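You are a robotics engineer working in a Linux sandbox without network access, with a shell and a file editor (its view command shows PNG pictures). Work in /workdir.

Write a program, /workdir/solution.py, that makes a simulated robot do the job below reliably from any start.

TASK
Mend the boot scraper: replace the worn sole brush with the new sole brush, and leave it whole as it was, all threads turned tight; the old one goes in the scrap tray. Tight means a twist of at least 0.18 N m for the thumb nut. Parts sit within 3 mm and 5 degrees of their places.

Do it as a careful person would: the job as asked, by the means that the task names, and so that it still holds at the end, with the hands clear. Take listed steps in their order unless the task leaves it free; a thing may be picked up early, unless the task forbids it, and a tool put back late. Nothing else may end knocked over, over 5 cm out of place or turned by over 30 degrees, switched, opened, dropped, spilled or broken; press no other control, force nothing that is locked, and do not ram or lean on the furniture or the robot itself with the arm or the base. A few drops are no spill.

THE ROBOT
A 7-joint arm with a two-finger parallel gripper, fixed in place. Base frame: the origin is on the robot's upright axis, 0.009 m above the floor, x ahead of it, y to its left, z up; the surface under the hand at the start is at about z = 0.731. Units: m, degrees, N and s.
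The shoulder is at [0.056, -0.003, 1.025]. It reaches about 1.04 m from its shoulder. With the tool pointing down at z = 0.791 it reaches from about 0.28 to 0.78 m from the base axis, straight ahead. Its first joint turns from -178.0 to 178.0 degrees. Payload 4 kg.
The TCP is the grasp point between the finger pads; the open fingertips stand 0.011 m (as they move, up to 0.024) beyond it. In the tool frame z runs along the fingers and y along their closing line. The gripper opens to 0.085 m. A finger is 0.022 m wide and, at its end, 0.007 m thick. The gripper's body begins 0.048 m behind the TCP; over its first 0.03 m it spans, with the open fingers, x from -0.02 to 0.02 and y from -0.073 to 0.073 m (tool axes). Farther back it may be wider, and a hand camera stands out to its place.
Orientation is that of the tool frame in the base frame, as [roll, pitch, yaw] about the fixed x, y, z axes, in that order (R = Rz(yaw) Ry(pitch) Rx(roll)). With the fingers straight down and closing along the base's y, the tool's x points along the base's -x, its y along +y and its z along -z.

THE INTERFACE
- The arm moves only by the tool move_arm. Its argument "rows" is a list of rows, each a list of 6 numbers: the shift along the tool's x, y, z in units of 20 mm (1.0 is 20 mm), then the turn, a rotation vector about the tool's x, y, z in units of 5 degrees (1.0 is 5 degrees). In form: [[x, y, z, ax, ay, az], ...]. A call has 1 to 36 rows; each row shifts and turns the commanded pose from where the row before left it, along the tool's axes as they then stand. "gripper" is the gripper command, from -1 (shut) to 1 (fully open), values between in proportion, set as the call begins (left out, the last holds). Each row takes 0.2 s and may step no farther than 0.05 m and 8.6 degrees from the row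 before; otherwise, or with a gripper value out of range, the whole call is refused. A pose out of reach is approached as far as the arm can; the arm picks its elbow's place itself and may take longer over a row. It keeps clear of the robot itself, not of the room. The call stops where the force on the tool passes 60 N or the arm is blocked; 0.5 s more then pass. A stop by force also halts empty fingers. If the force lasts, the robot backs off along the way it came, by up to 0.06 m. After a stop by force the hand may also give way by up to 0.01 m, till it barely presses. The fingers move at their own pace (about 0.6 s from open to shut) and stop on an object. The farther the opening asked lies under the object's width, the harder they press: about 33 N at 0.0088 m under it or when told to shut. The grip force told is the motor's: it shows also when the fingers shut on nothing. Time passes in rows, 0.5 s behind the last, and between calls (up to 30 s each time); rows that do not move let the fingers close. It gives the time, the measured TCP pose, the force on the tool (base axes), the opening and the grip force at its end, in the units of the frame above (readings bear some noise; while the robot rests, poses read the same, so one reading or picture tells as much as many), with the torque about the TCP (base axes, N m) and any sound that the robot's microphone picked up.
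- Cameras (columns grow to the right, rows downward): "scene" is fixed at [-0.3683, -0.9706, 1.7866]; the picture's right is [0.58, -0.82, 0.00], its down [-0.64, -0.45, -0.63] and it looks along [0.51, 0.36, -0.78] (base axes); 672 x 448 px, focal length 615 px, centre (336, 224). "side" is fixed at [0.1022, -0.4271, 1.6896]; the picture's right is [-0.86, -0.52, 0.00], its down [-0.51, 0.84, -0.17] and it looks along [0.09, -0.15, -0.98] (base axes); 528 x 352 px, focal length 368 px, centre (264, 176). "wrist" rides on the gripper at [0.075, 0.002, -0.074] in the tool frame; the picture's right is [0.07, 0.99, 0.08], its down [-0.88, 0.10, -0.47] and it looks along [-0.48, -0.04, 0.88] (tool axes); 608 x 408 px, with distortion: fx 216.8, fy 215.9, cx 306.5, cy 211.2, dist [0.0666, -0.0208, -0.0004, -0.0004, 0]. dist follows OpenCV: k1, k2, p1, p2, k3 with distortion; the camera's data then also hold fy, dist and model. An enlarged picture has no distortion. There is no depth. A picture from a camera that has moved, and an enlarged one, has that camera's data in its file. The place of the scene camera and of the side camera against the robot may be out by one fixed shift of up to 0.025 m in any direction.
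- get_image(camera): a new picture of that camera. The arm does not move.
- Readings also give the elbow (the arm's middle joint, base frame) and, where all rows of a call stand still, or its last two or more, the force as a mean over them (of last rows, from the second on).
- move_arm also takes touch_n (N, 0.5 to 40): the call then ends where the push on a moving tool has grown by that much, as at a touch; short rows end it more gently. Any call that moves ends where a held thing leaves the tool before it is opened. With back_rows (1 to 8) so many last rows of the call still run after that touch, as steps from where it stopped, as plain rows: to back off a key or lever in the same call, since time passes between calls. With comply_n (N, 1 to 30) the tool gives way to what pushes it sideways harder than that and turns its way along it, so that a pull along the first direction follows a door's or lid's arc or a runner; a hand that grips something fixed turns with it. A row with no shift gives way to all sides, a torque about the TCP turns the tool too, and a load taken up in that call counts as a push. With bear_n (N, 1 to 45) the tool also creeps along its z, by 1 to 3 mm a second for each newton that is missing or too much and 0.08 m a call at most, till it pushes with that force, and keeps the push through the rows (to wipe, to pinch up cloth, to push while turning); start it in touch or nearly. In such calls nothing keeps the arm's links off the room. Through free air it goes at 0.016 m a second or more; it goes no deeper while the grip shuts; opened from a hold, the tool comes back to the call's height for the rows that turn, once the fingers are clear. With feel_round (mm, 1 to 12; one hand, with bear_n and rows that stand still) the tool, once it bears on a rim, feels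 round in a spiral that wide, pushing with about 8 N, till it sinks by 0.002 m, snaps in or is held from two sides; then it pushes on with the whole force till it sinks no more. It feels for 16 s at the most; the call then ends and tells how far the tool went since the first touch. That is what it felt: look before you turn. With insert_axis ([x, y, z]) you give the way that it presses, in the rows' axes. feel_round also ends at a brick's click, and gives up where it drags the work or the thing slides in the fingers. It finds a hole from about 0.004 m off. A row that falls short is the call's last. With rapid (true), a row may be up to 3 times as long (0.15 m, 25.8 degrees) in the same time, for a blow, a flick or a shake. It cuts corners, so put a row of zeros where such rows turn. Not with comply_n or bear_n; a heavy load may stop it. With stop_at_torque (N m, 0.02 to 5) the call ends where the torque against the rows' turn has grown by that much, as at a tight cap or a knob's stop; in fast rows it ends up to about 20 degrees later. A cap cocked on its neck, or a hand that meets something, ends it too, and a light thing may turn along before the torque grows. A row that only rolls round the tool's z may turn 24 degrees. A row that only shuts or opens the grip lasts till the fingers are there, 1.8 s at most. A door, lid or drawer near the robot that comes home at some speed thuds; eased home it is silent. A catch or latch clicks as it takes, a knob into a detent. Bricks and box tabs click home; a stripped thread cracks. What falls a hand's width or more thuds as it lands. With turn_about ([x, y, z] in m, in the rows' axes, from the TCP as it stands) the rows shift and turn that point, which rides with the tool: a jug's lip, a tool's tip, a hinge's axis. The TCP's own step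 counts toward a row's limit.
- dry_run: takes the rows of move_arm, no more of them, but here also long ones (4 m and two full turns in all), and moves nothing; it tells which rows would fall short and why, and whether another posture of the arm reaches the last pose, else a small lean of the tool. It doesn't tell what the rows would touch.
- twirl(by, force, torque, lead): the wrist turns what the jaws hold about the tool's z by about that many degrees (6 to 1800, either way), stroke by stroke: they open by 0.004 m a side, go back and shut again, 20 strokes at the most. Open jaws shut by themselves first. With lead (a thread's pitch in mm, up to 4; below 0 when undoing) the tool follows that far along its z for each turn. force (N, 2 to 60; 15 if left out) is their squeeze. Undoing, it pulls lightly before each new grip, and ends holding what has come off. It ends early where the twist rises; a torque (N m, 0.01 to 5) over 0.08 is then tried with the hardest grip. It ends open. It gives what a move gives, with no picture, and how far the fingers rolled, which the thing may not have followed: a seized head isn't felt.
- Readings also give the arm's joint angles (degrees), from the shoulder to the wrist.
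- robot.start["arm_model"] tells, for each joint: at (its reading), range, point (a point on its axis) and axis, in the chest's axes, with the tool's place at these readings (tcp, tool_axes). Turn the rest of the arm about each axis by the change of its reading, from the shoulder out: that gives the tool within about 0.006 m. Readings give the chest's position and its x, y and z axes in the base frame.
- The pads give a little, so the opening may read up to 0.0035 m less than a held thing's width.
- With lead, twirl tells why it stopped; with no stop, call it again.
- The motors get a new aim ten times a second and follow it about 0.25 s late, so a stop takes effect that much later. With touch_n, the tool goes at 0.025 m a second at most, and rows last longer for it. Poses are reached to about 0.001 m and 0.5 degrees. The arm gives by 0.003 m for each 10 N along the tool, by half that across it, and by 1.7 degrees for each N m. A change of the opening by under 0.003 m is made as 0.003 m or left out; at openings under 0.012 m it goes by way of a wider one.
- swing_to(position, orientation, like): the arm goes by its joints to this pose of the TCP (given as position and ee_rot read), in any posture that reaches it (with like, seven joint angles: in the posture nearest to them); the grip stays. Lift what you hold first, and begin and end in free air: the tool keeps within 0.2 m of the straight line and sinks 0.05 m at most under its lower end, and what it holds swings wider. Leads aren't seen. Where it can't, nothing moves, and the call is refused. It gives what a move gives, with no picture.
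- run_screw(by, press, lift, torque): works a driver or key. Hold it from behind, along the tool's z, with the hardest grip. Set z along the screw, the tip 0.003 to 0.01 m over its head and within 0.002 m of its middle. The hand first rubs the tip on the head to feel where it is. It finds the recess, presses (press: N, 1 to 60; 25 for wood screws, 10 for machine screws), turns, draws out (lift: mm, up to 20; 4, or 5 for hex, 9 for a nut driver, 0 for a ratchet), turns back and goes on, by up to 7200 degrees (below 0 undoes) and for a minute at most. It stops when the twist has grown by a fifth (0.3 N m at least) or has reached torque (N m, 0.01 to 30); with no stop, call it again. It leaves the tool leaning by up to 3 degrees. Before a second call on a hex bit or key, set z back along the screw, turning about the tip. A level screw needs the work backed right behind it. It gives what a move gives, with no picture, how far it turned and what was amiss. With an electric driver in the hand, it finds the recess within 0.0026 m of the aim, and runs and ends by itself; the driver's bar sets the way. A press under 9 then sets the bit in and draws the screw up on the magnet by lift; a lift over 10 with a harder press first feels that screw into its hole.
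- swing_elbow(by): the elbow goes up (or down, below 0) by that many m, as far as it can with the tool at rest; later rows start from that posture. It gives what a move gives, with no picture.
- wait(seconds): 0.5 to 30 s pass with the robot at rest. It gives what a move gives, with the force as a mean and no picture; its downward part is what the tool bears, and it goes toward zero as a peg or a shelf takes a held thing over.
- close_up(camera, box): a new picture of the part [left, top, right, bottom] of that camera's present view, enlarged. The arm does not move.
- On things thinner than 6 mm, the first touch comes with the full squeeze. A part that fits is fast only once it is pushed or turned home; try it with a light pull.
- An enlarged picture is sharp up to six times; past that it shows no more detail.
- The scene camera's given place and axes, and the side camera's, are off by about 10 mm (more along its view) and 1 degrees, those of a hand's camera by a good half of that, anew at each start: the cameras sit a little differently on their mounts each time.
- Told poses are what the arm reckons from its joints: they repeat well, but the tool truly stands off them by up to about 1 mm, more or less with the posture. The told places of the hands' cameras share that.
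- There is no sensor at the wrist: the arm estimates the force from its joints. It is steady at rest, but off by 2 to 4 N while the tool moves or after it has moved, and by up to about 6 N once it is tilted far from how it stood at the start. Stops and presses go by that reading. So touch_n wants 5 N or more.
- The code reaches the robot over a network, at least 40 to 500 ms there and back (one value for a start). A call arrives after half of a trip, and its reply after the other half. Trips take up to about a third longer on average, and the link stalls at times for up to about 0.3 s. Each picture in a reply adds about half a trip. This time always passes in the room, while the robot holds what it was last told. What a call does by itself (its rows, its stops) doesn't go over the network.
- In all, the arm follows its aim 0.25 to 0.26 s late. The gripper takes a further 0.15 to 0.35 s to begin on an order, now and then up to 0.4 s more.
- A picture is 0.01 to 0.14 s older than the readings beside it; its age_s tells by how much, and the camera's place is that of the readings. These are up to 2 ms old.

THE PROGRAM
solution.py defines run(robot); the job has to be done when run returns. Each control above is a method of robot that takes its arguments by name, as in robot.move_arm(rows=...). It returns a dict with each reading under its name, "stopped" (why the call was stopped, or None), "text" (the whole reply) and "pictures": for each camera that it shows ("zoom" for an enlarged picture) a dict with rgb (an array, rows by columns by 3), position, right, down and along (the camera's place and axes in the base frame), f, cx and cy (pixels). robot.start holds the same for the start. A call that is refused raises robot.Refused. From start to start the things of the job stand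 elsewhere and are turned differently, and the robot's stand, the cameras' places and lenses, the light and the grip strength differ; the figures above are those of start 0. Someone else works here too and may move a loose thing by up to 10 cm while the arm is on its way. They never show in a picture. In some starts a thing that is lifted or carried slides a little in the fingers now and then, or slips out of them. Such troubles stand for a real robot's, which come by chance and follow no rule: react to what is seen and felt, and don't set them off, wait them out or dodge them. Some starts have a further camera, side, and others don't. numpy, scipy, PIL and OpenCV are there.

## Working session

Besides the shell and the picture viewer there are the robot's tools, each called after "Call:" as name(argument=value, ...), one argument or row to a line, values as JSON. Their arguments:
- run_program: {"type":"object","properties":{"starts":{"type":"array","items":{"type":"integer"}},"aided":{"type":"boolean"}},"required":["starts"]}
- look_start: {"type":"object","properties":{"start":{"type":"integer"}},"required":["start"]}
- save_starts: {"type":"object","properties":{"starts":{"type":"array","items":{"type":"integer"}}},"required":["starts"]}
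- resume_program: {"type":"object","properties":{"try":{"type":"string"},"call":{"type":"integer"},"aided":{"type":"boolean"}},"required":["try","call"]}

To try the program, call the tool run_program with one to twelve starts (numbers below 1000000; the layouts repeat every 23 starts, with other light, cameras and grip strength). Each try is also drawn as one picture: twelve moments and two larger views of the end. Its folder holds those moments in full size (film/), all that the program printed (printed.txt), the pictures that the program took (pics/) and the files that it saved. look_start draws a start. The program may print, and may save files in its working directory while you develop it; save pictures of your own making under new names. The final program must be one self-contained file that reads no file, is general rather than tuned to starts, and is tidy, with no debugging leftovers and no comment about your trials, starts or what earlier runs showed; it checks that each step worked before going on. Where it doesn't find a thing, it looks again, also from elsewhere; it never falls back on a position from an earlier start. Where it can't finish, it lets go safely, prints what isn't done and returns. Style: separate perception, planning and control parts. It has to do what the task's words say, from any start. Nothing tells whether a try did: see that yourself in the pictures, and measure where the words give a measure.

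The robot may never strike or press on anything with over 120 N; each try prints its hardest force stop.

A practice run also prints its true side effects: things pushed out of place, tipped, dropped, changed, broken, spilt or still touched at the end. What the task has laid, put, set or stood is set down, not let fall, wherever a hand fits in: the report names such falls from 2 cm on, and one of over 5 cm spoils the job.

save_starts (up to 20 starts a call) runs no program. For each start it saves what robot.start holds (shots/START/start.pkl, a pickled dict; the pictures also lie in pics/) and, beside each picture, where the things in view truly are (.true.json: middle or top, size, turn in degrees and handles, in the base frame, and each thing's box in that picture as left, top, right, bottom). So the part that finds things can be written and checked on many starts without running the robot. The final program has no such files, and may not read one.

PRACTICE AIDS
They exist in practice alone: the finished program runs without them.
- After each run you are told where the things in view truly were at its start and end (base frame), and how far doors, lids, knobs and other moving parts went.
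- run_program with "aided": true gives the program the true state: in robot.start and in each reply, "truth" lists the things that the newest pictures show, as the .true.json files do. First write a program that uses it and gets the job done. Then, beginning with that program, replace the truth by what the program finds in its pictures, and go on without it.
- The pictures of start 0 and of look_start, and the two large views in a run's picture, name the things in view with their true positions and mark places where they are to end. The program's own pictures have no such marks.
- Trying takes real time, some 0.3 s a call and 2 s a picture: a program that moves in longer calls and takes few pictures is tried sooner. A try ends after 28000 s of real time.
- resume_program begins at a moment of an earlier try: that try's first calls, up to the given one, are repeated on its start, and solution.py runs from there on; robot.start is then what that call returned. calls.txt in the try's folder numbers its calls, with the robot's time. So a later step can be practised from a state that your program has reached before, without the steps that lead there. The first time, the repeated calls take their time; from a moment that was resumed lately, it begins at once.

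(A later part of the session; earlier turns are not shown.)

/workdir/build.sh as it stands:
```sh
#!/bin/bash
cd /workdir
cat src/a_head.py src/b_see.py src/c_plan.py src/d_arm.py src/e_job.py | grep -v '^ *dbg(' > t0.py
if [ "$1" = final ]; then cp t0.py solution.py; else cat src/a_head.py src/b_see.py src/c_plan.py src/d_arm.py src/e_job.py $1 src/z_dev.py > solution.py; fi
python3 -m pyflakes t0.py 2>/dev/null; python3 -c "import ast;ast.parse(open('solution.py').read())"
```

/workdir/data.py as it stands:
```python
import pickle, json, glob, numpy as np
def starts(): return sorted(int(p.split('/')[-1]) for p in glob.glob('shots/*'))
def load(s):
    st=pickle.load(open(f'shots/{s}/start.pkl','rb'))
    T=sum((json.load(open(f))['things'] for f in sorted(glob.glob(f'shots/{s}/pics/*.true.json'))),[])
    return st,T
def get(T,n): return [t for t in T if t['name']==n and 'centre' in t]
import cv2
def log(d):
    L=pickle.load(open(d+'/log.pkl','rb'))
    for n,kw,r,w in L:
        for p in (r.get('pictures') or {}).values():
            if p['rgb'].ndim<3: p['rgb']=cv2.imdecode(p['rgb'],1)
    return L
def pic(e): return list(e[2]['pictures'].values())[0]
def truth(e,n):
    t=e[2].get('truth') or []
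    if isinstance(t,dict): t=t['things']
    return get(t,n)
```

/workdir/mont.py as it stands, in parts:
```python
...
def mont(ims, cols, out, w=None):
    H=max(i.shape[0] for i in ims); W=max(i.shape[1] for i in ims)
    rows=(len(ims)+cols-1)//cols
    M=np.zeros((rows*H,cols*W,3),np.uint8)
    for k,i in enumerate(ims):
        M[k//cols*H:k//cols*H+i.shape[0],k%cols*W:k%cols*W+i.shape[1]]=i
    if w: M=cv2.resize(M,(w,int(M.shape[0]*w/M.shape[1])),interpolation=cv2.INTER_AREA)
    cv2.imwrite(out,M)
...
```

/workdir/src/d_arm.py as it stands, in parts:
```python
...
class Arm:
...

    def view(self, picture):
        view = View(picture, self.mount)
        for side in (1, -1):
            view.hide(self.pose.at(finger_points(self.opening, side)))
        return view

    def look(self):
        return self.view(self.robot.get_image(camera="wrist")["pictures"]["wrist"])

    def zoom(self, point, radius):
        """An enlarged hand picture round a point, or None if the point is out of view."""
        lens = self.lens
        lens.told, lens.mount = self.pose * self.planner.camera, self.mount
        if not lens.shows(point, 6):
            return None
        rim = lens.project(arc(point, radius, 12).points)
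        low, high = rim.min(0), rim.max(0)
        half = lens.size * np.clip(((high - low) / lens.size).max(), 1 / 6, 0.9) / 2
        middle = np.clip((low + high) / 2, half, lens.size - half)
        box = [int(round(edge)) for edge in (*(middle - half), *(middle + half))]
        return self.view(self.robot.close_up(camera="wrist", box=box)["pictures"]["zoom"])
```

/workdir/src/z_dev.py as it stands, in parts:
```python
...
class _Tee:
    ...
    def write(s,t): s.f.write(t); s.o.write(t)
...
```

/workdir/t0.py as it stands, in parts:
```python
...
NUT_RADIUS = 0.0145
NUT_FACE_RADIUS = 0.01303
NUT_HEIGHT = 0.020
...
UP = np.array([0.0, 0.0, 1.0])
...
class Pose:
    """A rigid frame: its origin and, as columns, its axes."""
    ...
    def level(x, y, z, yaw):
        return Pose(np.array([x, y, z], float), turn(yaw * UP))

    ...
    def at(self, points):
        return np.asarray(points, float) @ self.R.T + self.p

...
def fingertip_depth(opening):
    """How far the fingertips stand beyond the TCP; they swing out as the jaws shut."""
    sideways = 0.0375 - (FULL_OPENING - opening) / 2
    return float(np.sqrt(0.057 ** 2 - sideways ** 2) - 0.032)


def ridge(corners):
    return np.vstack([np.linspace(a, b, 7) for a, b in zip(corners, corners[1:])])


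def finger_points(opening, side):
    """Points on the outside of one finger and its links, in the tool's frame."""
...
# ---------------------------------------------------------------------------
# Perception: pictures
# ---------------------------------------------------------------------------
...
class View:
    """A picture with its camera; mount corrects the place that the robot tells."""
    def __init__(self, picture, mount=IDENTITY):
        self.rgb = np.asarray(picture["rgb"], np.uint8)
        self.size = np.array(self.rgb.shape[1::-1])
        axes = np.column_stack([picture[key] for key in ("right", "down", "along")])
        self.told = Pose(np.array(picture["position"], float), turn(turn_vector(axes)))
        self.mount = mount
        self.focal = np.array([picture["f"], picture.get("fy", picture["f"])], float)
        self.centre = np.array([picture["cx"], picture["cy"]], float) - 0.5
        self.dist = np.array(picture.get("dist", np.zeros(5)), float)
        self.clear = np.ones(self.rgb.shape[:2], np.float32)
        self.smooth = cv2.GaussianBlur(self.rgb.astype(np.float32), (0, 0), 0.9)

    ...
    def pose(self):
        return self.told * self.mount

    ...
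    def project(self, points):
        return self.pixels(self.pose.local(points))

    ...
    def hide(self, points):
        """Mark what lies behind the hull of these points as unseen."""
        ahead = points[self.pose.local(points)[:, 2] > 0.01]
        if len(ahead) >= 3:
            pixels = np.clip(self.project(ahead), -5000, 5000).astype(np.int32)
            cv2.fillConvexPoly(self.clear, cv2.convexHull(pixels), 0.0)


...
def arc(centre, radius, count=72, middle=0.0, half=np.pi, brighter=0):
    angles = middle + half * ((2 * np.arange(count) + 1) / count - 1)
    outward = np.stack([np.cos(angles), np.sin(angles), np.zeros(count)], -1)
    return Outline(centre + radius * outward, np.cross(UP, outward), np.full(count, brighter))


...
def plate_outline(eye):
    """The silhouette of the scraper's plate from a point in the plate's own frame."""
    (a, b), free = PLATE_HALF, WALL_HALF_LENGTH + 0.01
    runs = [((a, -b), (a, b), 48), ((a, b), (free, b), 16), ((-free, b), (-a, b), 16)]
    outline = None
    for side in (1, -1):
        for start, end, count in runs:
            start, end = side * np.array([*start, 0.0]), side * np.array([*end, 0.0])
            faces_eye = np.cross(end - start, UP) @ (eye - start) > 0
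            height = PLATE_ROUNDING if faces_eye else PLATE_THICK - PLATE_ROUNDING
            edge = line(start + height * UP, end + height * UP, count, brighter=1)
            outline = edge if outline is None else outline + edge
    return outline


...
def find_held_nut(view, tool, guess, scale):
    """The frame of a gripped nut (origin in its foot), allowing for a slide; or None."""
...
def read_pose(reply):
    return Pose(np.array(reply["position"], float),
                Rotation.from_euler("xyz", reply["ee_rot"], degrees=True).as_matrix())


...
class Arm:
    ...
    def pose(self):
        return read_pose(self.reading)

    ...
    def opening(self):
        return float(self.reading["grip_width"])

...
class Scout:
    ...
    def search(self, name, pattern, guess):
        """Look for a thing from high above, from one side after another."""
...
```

```bash
cd /workdir && cat > tr.sh <<'E'
#!/bin/bash
# compact trace view: tr.sh run [from] [to]
awk -v a=${2:-0} -v b=${3:-99999} '/^[0-9]+ w/{n=$1} n>=a&&n<=b' runs/$1/trace.txt | sed -e "s/ w[0-9]* / /" -e "s/'//g" -e 's/, /,/g' -e 's/: /:/g' -e 's/stopped in row \([0-9]*\):the force on the tool changed.*/TOUCH\1/' -e 's/EXTRA \[\(scene\|side\|wrist\|zoom\|picture\).*//' | cut -c1-${W:-250}
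E
chmod +x tr.sh; grep -h '^##' runs/009_start0/trace.txt | cut -c1-260; echo; ./tr.sh 009_start3 52
```

```text
## search boot scraper P[0.2566, -0.5409, 0.74] r[0.0, 0.0, 135.0] 0.8317
## search scrap tray P[0.3606, -0.3689, 0.74] r[0.0, 0.0, 140.0] 0.7673
## search new brush P[0.1506, -0.7489, 0.74] r[0.0, 0.0, 135.0] 0.8467
## calib P[0.0053, -0.0028, -0.0006] r[-0.18, -0.13, 0.03] [0.1807, -0.4736, 0.7752] [0.3204, -0.6125, 0.7782] [0.0006, 0.0007, 0.0002, 0.0002, 0.0001, 0.0001, 0.0001, 0.0001, 0.0001, 0.0001, 0.0003, 0.0001]
## plate P[0.2508, -0.5432, 0.7306] r[0.0, 0.0, -44.82] 0.9669 nuts [0.2506, -0.5431, 0.7767] 0.9612 0.731 -44.8278
## update_plate P[0.2508, -0.5432, 0.7306] r[0.0, 0.0, -45.0] 0.7903 P[0.251, -0.5436, 0.7306] r[0.0, 0.0, -44.81]
## update_plate P[0.251, -0.5436, 0.7306] r[0.0, 0.0, -45.0] 0.7906 P[0.2511, -0.5436, 0.7306] r[0.0, 0.0, -44.82]
## nut top [0.181, -0.4741, 0.7752] [0.1801, -0.4741, 0.7754]
## held nut P[0.0005, 0.0001, 0.0281] r[180.0, 2.62, 0.0]
## parked 0.0011
## nut top [0.2302, -0.4274, 0.7577] [0.2306, -0.428, 0.7581]
## update_plate P[0.2511, -0.5436, 0.7306] r[0.0, 0.0, -45.0] 0.6952 P[0.2508, -0.5436, 0.7306] r[0.0, 0.0, -44.83]
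## nut top [0.3204, -0.613, 0.7782] [0.3207, -0.6115, 0.778]
## held nut P[0.0003, -0.0003, 0.028] r[180.0, 0.81, 0.0]
## parked 0.0005
## nut top [0.367, -0.5637, 0.7577] [0.3668, -0.5643, 0.7581]
## by colour scrap tray P[0.3626, -0.3629, 0.7306] r[0.0, 0.0, 139.0] 0.8607
## update_plate P[0.2508, -0.5436, 0.7306] r[0.0, 0.0, -45.0] 0.6386 P[0.2506, -0.5437, 0.7306] r[0.0, 0.0, -44.85]
## worn P[0.2515, -0.5427, 0.7728] r[0.05, 0.01, -45.05] P[0.2508, -0.5426, 0.7727] r[0.09, 0.1, -44.77]
## worn P[0.3628, -0.363, 0.85] r[-0.28, 0.22, -41.42] P[0.3619, -0.3628, 0.8498] r[-0.28, 0.2, -41.1]
## tray P[0.3626, -0.3629, 0.7306] r[0.0, 0.0, -41.0] P[0.2266, -0.3069, 0.7306] r[0.0, 0.0, 10.0] 0.1466
## in tray -0.0001
## by colour scrap tray P[0.3626, -0.3629, 0.7306] r[0.0, 0.0, 139.0] 0.4595
## search scrap tray P[0.3626, -0.3629, 0.7306] r[0.0, 0.0, 139.0] 0.4723
## search scrap tray P[0.3646, -0.3589, 0.7306] r[0.0, 0.0, 139.0] 0.3808
## search scrap tray P[0.3606, -0.3669, 0.7306] r[0.0, 0.0, 139.0] 0.4062

52 remove_nut/park_nut/touch_down move_arm {rows:14,touch_n:6} t247.6 [0.2397,-0.4922,0.7849] [-179.9,0.1,-175.1] F[-0.8,0.1,0.1] M[-0.07,-0.04,0.18] w0.0263 g36.6 j[-51,49,32,90,-32,50,-80] TOUCH6
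## parked 0.0032
53 remove_nut/park_nut/release/set_opening move_arm {rows:1,gripper:0.082} t249.0 [0.2397,-0.4922,0.7849] [-179.9,0.1,-175.1] F[-0.85,0.05,-0.13] M[-0.1,-0.07,0.15] w0.0457 g0.2 j[-51,49,32,90,-32,50,-80] 
54 remove_nut/park_nut/release/rise move_arm {rows:7} t251.2 [0.2397,-0.492,0.8251] [-179.9,0.1,-175.1] F[0.8,-0.7,-0.7] M[0.0,0.17,-0.03] w0.0457 g0.0 j[-50,45,34,89,-29,55,-82] 
55 remove_nut/park_nut/nut_top/zoom close_up {camera:wrist,box:[235,178,354,258]}
   TRUE thumb nut [0.24,-0.492,0.764] y80.0 t0 [0.754,0.773]
## nut top [0.2397,-0.4922,0.7727] [0.2401,-0.4926,0.7733]
56 remove_nut/check_plate/fly/travel/rise move_arm {rows:5} t253.6 [0.2403,-0.4917,0.896] [-179.9,0.1,-175.1] F[-0.6,-0.1,0.7] M[0.14,-0.05,-0.02] w0.0457 g0.1 j[-49,40,37,84,-26,64,-85] 
57 remove_nut/check_plate/fly/travel move_arm {rows:18} t258.1 [0.2795,-0.5489,0.9154] [179.7,-20.2,-69.0] F[-0.1,-2.4,0.6] M[0.2,0.07,0.14] w0.0457 g0.0 j[-63,32,8,92,-7,36,5] 
58 remove_nut/check_plate/look get_image {camera:wrist}
## update_plate P[0.2888,-0.5974,0.746] r[0.0,0.0,-30.0] 0.6806 P[0.289,-0.5971,0.746] r[0.0,0.0,-29.98]
59 remove_nut/reach_round_nut/fly/travel move_arm {rows:9,gripper:0.082} t261.6 [0.3688,-0.6361,0.8957] [-179.9,0.1,-29.8] F[0.6,-1.5,0.8] M[0.19,-0.01,0.0] w0.0457 g0.1 j[-64,70,1,13,-1,97,34] 
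60 remove_nut/reach_round_nut/fly/travel move_arm {rows:6} t263.6 [0.3731,-0.6453,0.8352] [-179.9,0.1,-29.9] F[0.1,-0.7,-0.4] M[0.15,0.07,0.05] w0.0457 g0.1 j[-64,74,1,16,-1,90,34] 
61 remove_nut/reach_round_nut/nut_top/zoom close_up {camera:wrist,box:[235,184,354,265]}
## nut top [0.373,-0.6454,0.7904] [0.3725,-0.646,0.7907]
62 remove_nut/reach_round_nut move_arm {rows:2} t265.3 [0.3722,-0.6459,0.8207] [-179.9,0.1,-29.9] F[-1.1,-0.3,0.7] M[0.0,-0.08,0.01] w0.0457 g0.0 j[-64,74,1,18,-1,88,35] 
63 remove_nut/reach_round_nut/creep move_arm {rows:7,touch_n:8} t267.6 [0.3722,-0.6462,0.7993] [-179.9,0.2,-29.9] F[0.3,-0.3,1.1] M[-0.04,0.07,0.04] w0.0457 g0.1 j[-64,74,1,21,-1,85,35] 
64 remove_nut/grip_nut/grip/set_opening move_arm {rows:1,gripper:-1.0} t269.5 [0.3722,-0.6461,0.8] [-179.8,0.1,-29.9] F[0.45,-0.39,1.22] M[0.01,0.09,0.03] w0.0266 g36.5 j[-64,75,1,20,-1,85,35] 
65 remove_nut/grip_nut/grip move_arm {rows:1} t270.5 [0.3721,-0.6461,0.8] [-179.6,0.1,-29.9] F[1.32,-2.43,1.16] M[0.16,0.02,0.01] w0.0266 g37.2 j[-64,75,0,20,-1,86,35] 
66 remove_nut/twirl twirl {by:-720,lead:-1.0,force:20,torque:1.0} t342.9 [0.3722,-0.646,0.8033] [-179.6,0.1,-30.7] F[-0.04,-1.1,0.35] M[0.12,0.07,0.04] w0.0407 g0.1 j[-64,74,2,20,-2,86,34]  EXTRA [fingers rolled:-720.0,strokes:6]
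67 remove_nut/twirl twirl {by:-720,lead:-1.0,force:20,torque:1.0} t415.4 [0.3718,-0.6464,0.8059] [-179.1,0.7,-30.0] F[-0.54,-1.04,-0.13] M[0.07,-0.11,0.01] w0.0407 g0.1 j[-64,76,2,15,-3,90,35]  EXTRA [fingers rolled:-720.0,strokes:6]
68 remove_nut/twirl twirl {by:-720,lead:-1.0,force:20,torque:1.0} t440.2 [0.3722,-0.6464,0.8118] [-179.4,-1.1,90.2] F[-0.5,-0.1,-1.7] M[-0.02,-0.11,-0.01] w0.0263 g36.9 j[-65,77,-6,12,6,92,154] it has come off its thread and is still held EXTRA [fing
69 remove_nut/park_nut/rise move_arm {rows:2,touch_n:8} t441.6 [0.3722,-0.6464,0.8166] [-179.4,-1.1,90.2] F[-0.2,0.4,-1.6] M[-0.14,0.02,-0.08] w0.0263 g36.8 j[-65,77,-6,11,6,93,154] 
70 remove_nut/park_nut move_arm {rows:25} t447.4 [0.372,-0.6465,0.8157] [180.0,0.0,-64.3] F[1.1,0.0,-0.4] M[0.07,0.2,-0.06] w0.0263 g37.2 j[-63,74,7,19,-6,87,1] 
71 remove_nut/park_nut move_arm {rows:7} t449.6 [0.4051,-0.5868,0.8168] [180.0,0.0,-64.2] F[0.5,-1.6,-0.4] M[0.21,0.06,-0.03] w0.0263 g36.8 j[-58,64,6,42,-6,75,-2] 
72 remove_nut/park_nut/held_nut/zoom close_up {camera:wrist,box:[232,227,352,307]}
   TRUE thumb nut [0.405,-0.587,0.796] y131.0 t1 [0.786,0.806]
Could not take off the far thumb nut:the thumb nut is not square in the fingers
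```

```bash
cd /workdir && grep -h 'held nut' runs/009_start*/trace.txt; python3 - <<'E'
import data,cv2,mont
ims=[]
for s in (3,0,7):
    L=data.log(f'runs/009_start{s}')
    for i,e in enumerate(L):
        if 'held_nut' in e[3] and (s==3 or i<50) or 'look_past' in e[3]: ims.append(data.pic(e)['rgb'][...,::-1].copy()); print(s,i)
mont.mont(ims,3,'v/m.png')
E
```

```text
## held nut P[0.0005, 0.0001, 0.0281] r[180.0, 2.62, 0.0]
## held nut P[0.0003, -0.0003, 0.028] r[180.0, 0.81, 0.0]
## held nut P[0.0007, 0.0007, 0.0282] r[180.0, 0.72, 0.0]
## held nut P[0.0003, 0.0001, 0.0282] r[180.0, -0.73, 0.0]
## held nut P[-0.0003, -0.0002, 0.03] r[180.0, 0.21, 0.0]
## held nut P[-0.0001, -0.0002, 0.0284] r[180.0, 0.14, 0.0]
## held nut P[0.0007, 0.0, 0.0291] r[180.0, 1.12, 0.0]
3 50
3 72
0 94
7 107
```

View /workdir/v/m.png

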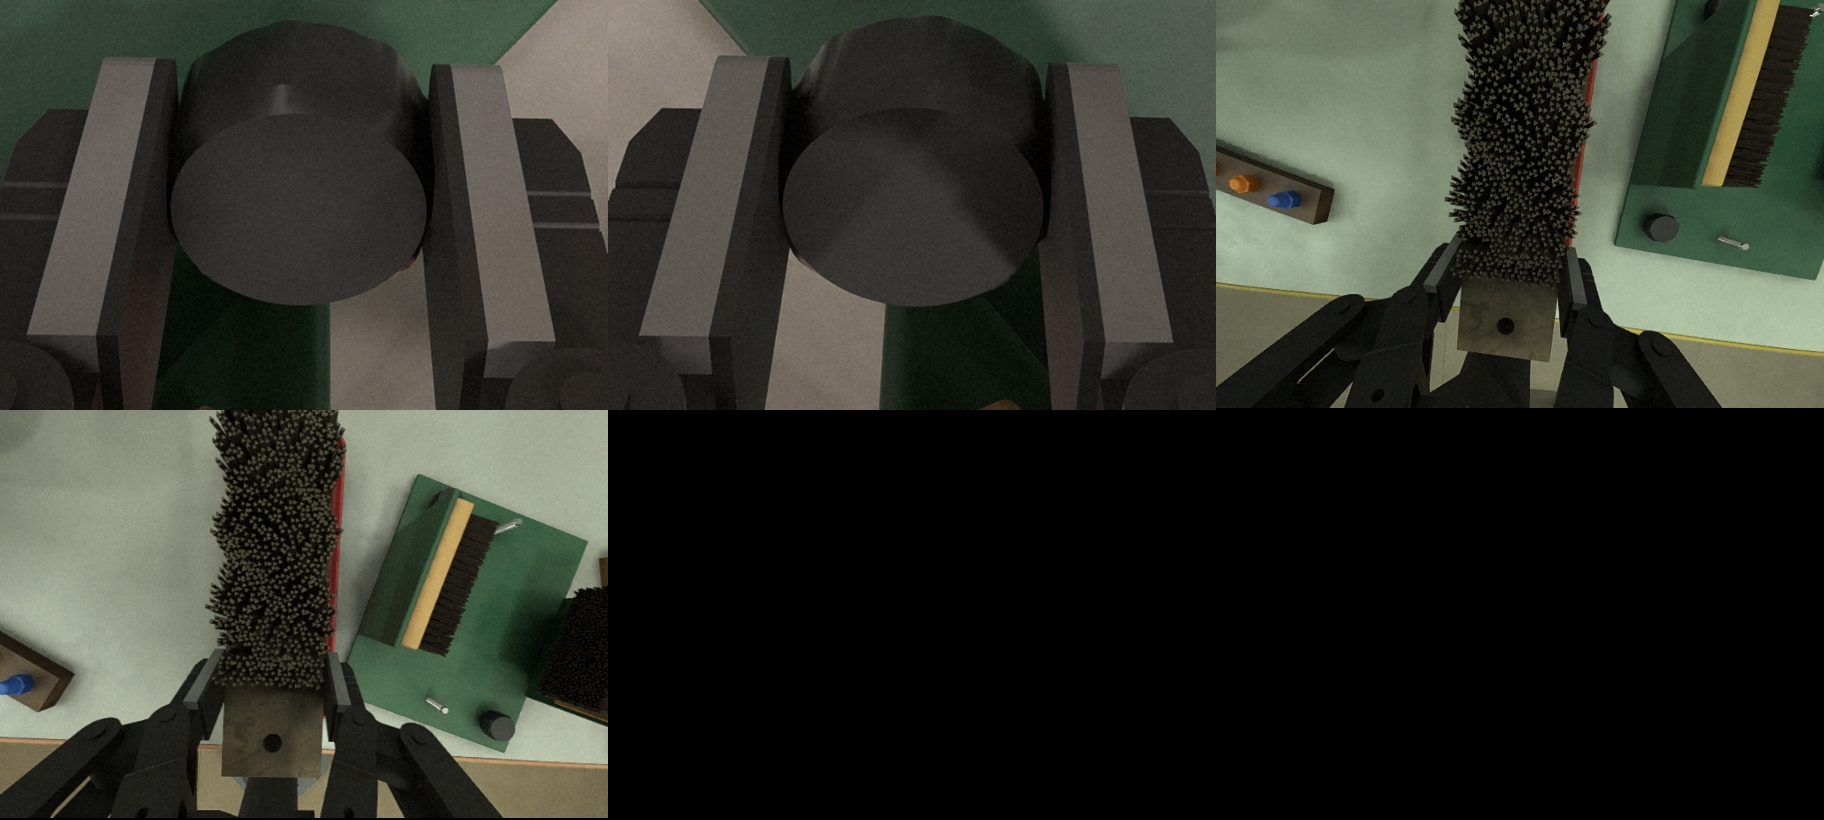

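```bash
cd /workdir && python3 - <<'E'
import re
p='src/a_head.py'; s=open(p).read()
s=re.sub(r'def finger_points.*?\n\n\ndef hand_points.*?\n\n\n','''def finger_parts(opening):
    """Points on the outside of each finger and each set of links, in the tool's frame."""
    half, tip = opening / 2, fingertip_depth(opening)
    finger = ridge([(0.011, half, tip - 0.037), (0.011, half, tip), (0.011, half + 0.007, tip),
                    (0.012, half + 0.009, tip - 0.037)])
    links = ridge([(0.02, 0.008, -0.075), (0.02, half + 0.003, tip - 0.045), (0.012, half + 0.009, tip - 0.03),
                   (0.014, half + 0.031, tip - 0.05), (0.014, 0.068, -0.07), (0.02, 0.068, -0.09)])
    return [np.vstack([part * [1, side, 1], part * [-1, side, 1]]) for part in (finger, links) for side in (1, -1)]


def hand_points(opening):
    """Points on the outside of the whole hand with its camera, in the tool's frame."""
    body = ridge([(0.056, 0.023, -0.084), (0.095, 0.023, -0.062), (0.11, 0.023, -0.09), (0.04, 0.04, -0.15),
                  (0.035, 0.04, -0.085), (-0.035, 0.04, -0.085), (-0.04, 0.04, -0.2)])
    return np.vstack([*finger_parts(opening), body, body * [1, -1, 1]])


''',s,flags=re.S)
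open(p,'w').write(s)
p='src/d_arm.py'; s=open(p).read()
s=s.replace('''        for side in (1, -1):
            view.hide(self.pose.at(finger_points(self.opening, side)))''','''        for part in finger_parts(self.opening):
            view.hide(self.pose.at(part))''')
open(p,'w').write(s)
E
./build.sh
cat > off.py <<'E'
# offline helpers on dev logs
from t0 import *; import data,re,mont,glob
class Run:
    def __init__(s,d):
        s.d=d=d if d.startswith('runs') else 'runs/'+d; s.L=data.log(d); t=open(d+'/trace.txt').read()
        m=re.findall(r'## calib P(\[.*?\]) r(\[.*?\])',t)[-1]; s.mount=Pose(np.array(eval(m[0])),Rotation.from_euler('xyz',eval(m[1]),degrees=True).as_matrix())
        m=re.findall(r'## plate P(\[.*?\]) r(\[.*?\]) ([0-9.]+)',t)[-1]; s.scale=float(m[2]); s.plate=Pose.level(*eval(m[0]),np.radians(eval(m[1])[2]))
    def reading(s,i):
        while 'position' not in s.L[i][2]: i-=1
        return s.L[i][2]
    def tool(s,i): return read_pose(s.reading(i))
    def view(s,i):
        v=View(data.pic(s.L[i]),s.mount)
        for part in finger_parts(s.reading(i)['grip_width']): v.hide(s.tool(i).at(part))
        return v
    def find(s,key): return [i for i,e in enumerate(s.L) if re.search(key,e[3]) and e[2].get('pictures')]
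def draw(v,pts=(),txt='',gamma=1.0):
    im=(255*(v.rgb[...,::-1]/255.)**gamma).astype(np.uint8).copy()
    e=cv2.Canny((v.clear*255).astype(np.uint8),50,100); im[e>0]=(255,0,255)
    for k,P in enumerate(pts):
        for q in v.project(P): cv2.circle(im,(int(q[0]*16),int(q[1]*16)),14,[(0,255,255),(0,0,255),(255,255,0)][k%3],-1,cv2.LINE_AA,4)
    cv2.putText(im,txt,(4,16),0,0.55,(0,255,255),1); return im
E
cat > t5.py <<'E'
from off import *
ims=[]
for d in sorted(glob.glob('runs/009_*')):
    R=Run(d)
    for i in R.find('held_nut'):
        v=R.view(i); tool=R.tool(i); n=find_held_nut(v,tool,tool.at([0,0,.009]),R.scale)
        print(d,i,n and np.round((tool.inverse*n).p,4))
        n=n or tool*Pose(np.array([0,0,.028]),np.diag([1.,-1,-1]))
        ims.append(draw(v,[n.at(R.scale*arc(NUT_HEIGHT*UP,NUT_FACE_RADIUS,40).points),n.at(R.scale*arc(0.001*UP,NUT_RADIUS,20,0,1.3).points)],d[-8:],.6))
mont.mont(ims[:6],3,'v/m.png')
E
python3 t5.py
```

```text
runs/009_start0 51 None
runs/009_start0 73 [ 0.0009 -0.0003  0.0275]
runs/009_start10 50 [0.0007 0.0007 0.0281]
runs/009_start10 72 [0.0002 0.0001 0.0282]
runs/009_start3 50 [-0.0003 -0.0002  0.0301]
runs/009_start3 72 None
runs/009_start7 64 [-0.0001 -0.0003  0.0285]
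runs/009_start7 86 [ 0.0007 -0.      0.0291]
```

View /workdir/v/m.png

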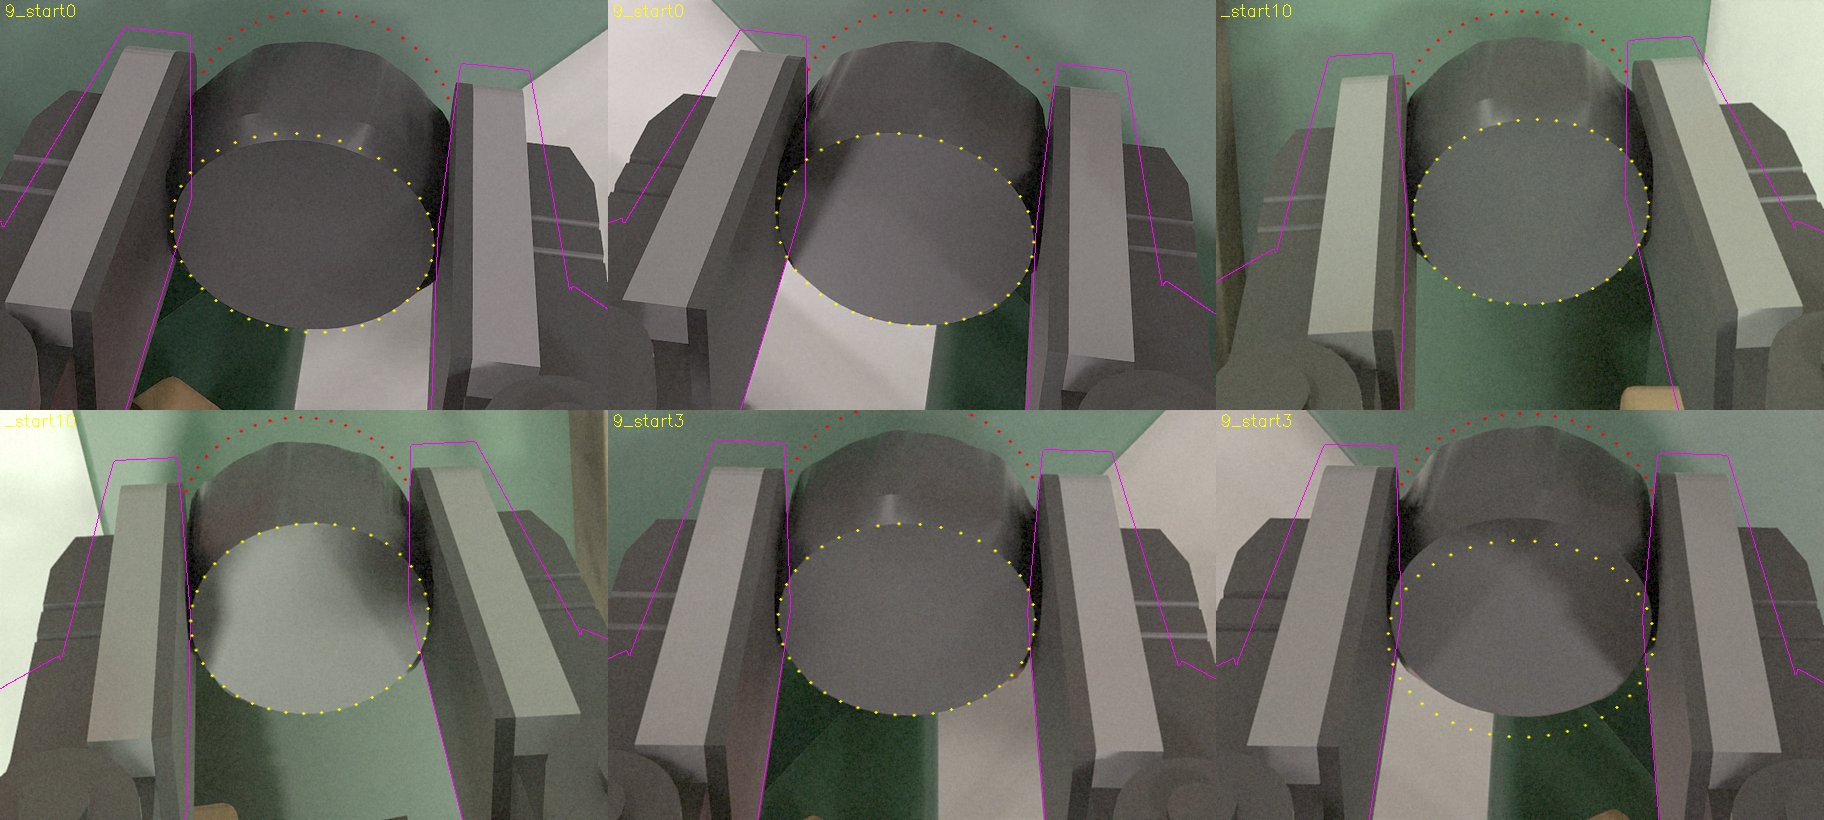

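```bash
cd /workdir && python3 - <<'E'
p='src/d_arm.py'; s=open(p).read()
s=s.replace('''    def view(self, picture):
        view = View(picture, self.mount)
        for part in finger_parts(self.opening):
            view.hide(self.pose.at(part))
        return view

    def look(self):
        return self.view(self.robot.get_image(camera="wrist")["pictures"]["wrist"])
''','''    def look(self):
        view = View(self.robot.get_image(camera="wrist")["pictures"]["wrist"], self.mount)
        for part in finger_parts(self.opening):
            view.hide(self.pose.at(part))
        return view
''').replace('''self.view(self.robot.close_up(camera="wrist", box=box)["pictures"]["zoom"])''','''View(self.robot.close_up(camera="wrist", box=box)["pictures"]["zoom"], self.mount)''')
open(p,'w').write(s)
p='off.py'; s=open(p).read()
s=s.replace("for part in finger_parts(s.reading(i)['grip_width']): v.hide","for part in finger_parts(s.reading(i)['grip_width']) if s.L[i][0]=='get_image' else []: v.hide")
open(p,'w').write(s)
E
./build.sh
cat > t5.py <<'E'
from off import *; import t0
ims=[]
fe=t0.fit_edges
def spy(*a):
    r=fe(*a); spy.last=r[1][0].mean(); return r
t0.fit_edges=spy
for d in sorted(glob.glob('runs/009_*')):
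    R=Run(d)
    for i in R.find('held_nut'):
        tool=R.tool(i); o=''
        for k in (1,.7,.5,.35):
            p=dict(data.pic(R.L[i])); p['rgb']=cv2.resize(p['rgb'],None,fx=k,fy=k,interpolation=cv2.INTER_AREA)
            for a in('f','cx','cy'): p[a]=p[a]*k
            p.pop('fy',None)
            v=View(p,R.mount); n=find_held_nut(v,tool,tool.at([0,0,.009]),R.scale)
            o+=' | %.2f %s'%(spy.last,n and (np.round((tool.inverse*n).p*1000,1),round(np.degrees((tool.inverse*n).R[0,2]),1).item()))
        print(d,i,o)
E
python3 t5.py
python3 - <<'E'
from off import *
R=Run('009_start0'); ims=[]
for i in R.find('check_tray.*look')[:2]+R.find('look_past'):
    v=R.view(i); q=v.project(np.array([0.229,-0.427,0.749])).astype(int); c=v.rgb[max(q[1]-35,0):q[1]+35,q[0]-45:q[0]+45,::-1]
    ims.append(cv2.resize((255*(c/255.)**.6).astype(np.uint8),None,fx=5,fy=5,interpolation=cv2.INTER_CUBIC))
for i in R.find('survey/zoom')[:6]: ims.append(cv2.resize(draw(R.view(i),gamma=.6),(450,302)))
mont.mont(ims,3,'v/m.png')
E
```

```text
runs/009_start0 51  | 0.96 (array([ 0.1,  0.1, 28.5]), -2.4) | 0.97 (array([ 0.1,  0.1, 28.5]), -2.4) | 0.97 (array([ 0. ,  0.1, 28.5]), -2.4) | 0.96 (array([-0.2,  0.1, 28.7]), -2.3)
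runs/009_start0 73  | 0.77 (array([ 0.4, -0.3, 27.9]), -0.9) | 0.83 (array([ 0.6, -0.3, 27.8]), -0.9) | 0.90 (array([ 0.5, -0.3, 27.8]), -0.9) | 0.92 (array([ 0.2, -0.3, 28.1]), -0.7)
runs/009_start10 50  | 0.92 (array([ 0.6,  0.7, 28.2]), -0.7) | 0.90 (array([ 0.6,  0.7, 28.3]), -0.6) | 0.92 (array([ 0.4,  0.7, 28.4]), -0.5) | 0.90 (array([-0.1,  0.8, 28.8]), 0.1)
runs/009_start10 72  | 0.97 (array([ 0.3,  0.1, 28.2]), 0.7) | 0.97 (array([ 0.3,  0.1, 28.2]), 0.7) | 0.98 (array([ 0.1,  0.1, 28.3]), 0.9) | 0.96 (array([-0.3,  0.2, 28.6]), 1.1)
runs/009_start3 50  | 0.93 (array([-0.6, -0.2, 30.3]), 0.0) | 0.95 (array([-0.6, -0.2, 30.4]), 0.1) | 0.92 (array([-0.9, -0.2, 30.5]), 0.3) | 0.90 (array([-1.4, -0.2, 31. ]), 0.8)
runs/009_start3 72  | 0.71 (array([ 0. , -0. , 30.5]), 1.0) | 0.68 (array([ 2.8,  0.3, 28.2]), -0.3) | 0.85 (array([-0.1, -0.1, 30.6]), 1.2) | 0.78 (array([ 3. ,  0.3, 28. ]), -0.5)
runs/009_start7 64  | 0.91 (array([-0.2, -0.3, 28.5]), -0.1) | 0.89 (array([-0.2, -0.3, 28.5]), -0.1) | 0.88 (array([-0.3, -0.3, 28.6]), 0.0) | 0.92 (array([-0.6, -0.3, 28.9]), 0.3)
runs/009_start7 86  | 0.99 (array([ 0.6, -0. , 29.2]), -1.1) | 0.98 (array([ 0.6, -0. , 29.2]), -1.0) | 0.97 (array([ 0.5, -0. , 29.3]), -1.0) | 0.97 (array([ 0.2, -0. , 29.6]), -0.7)
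```

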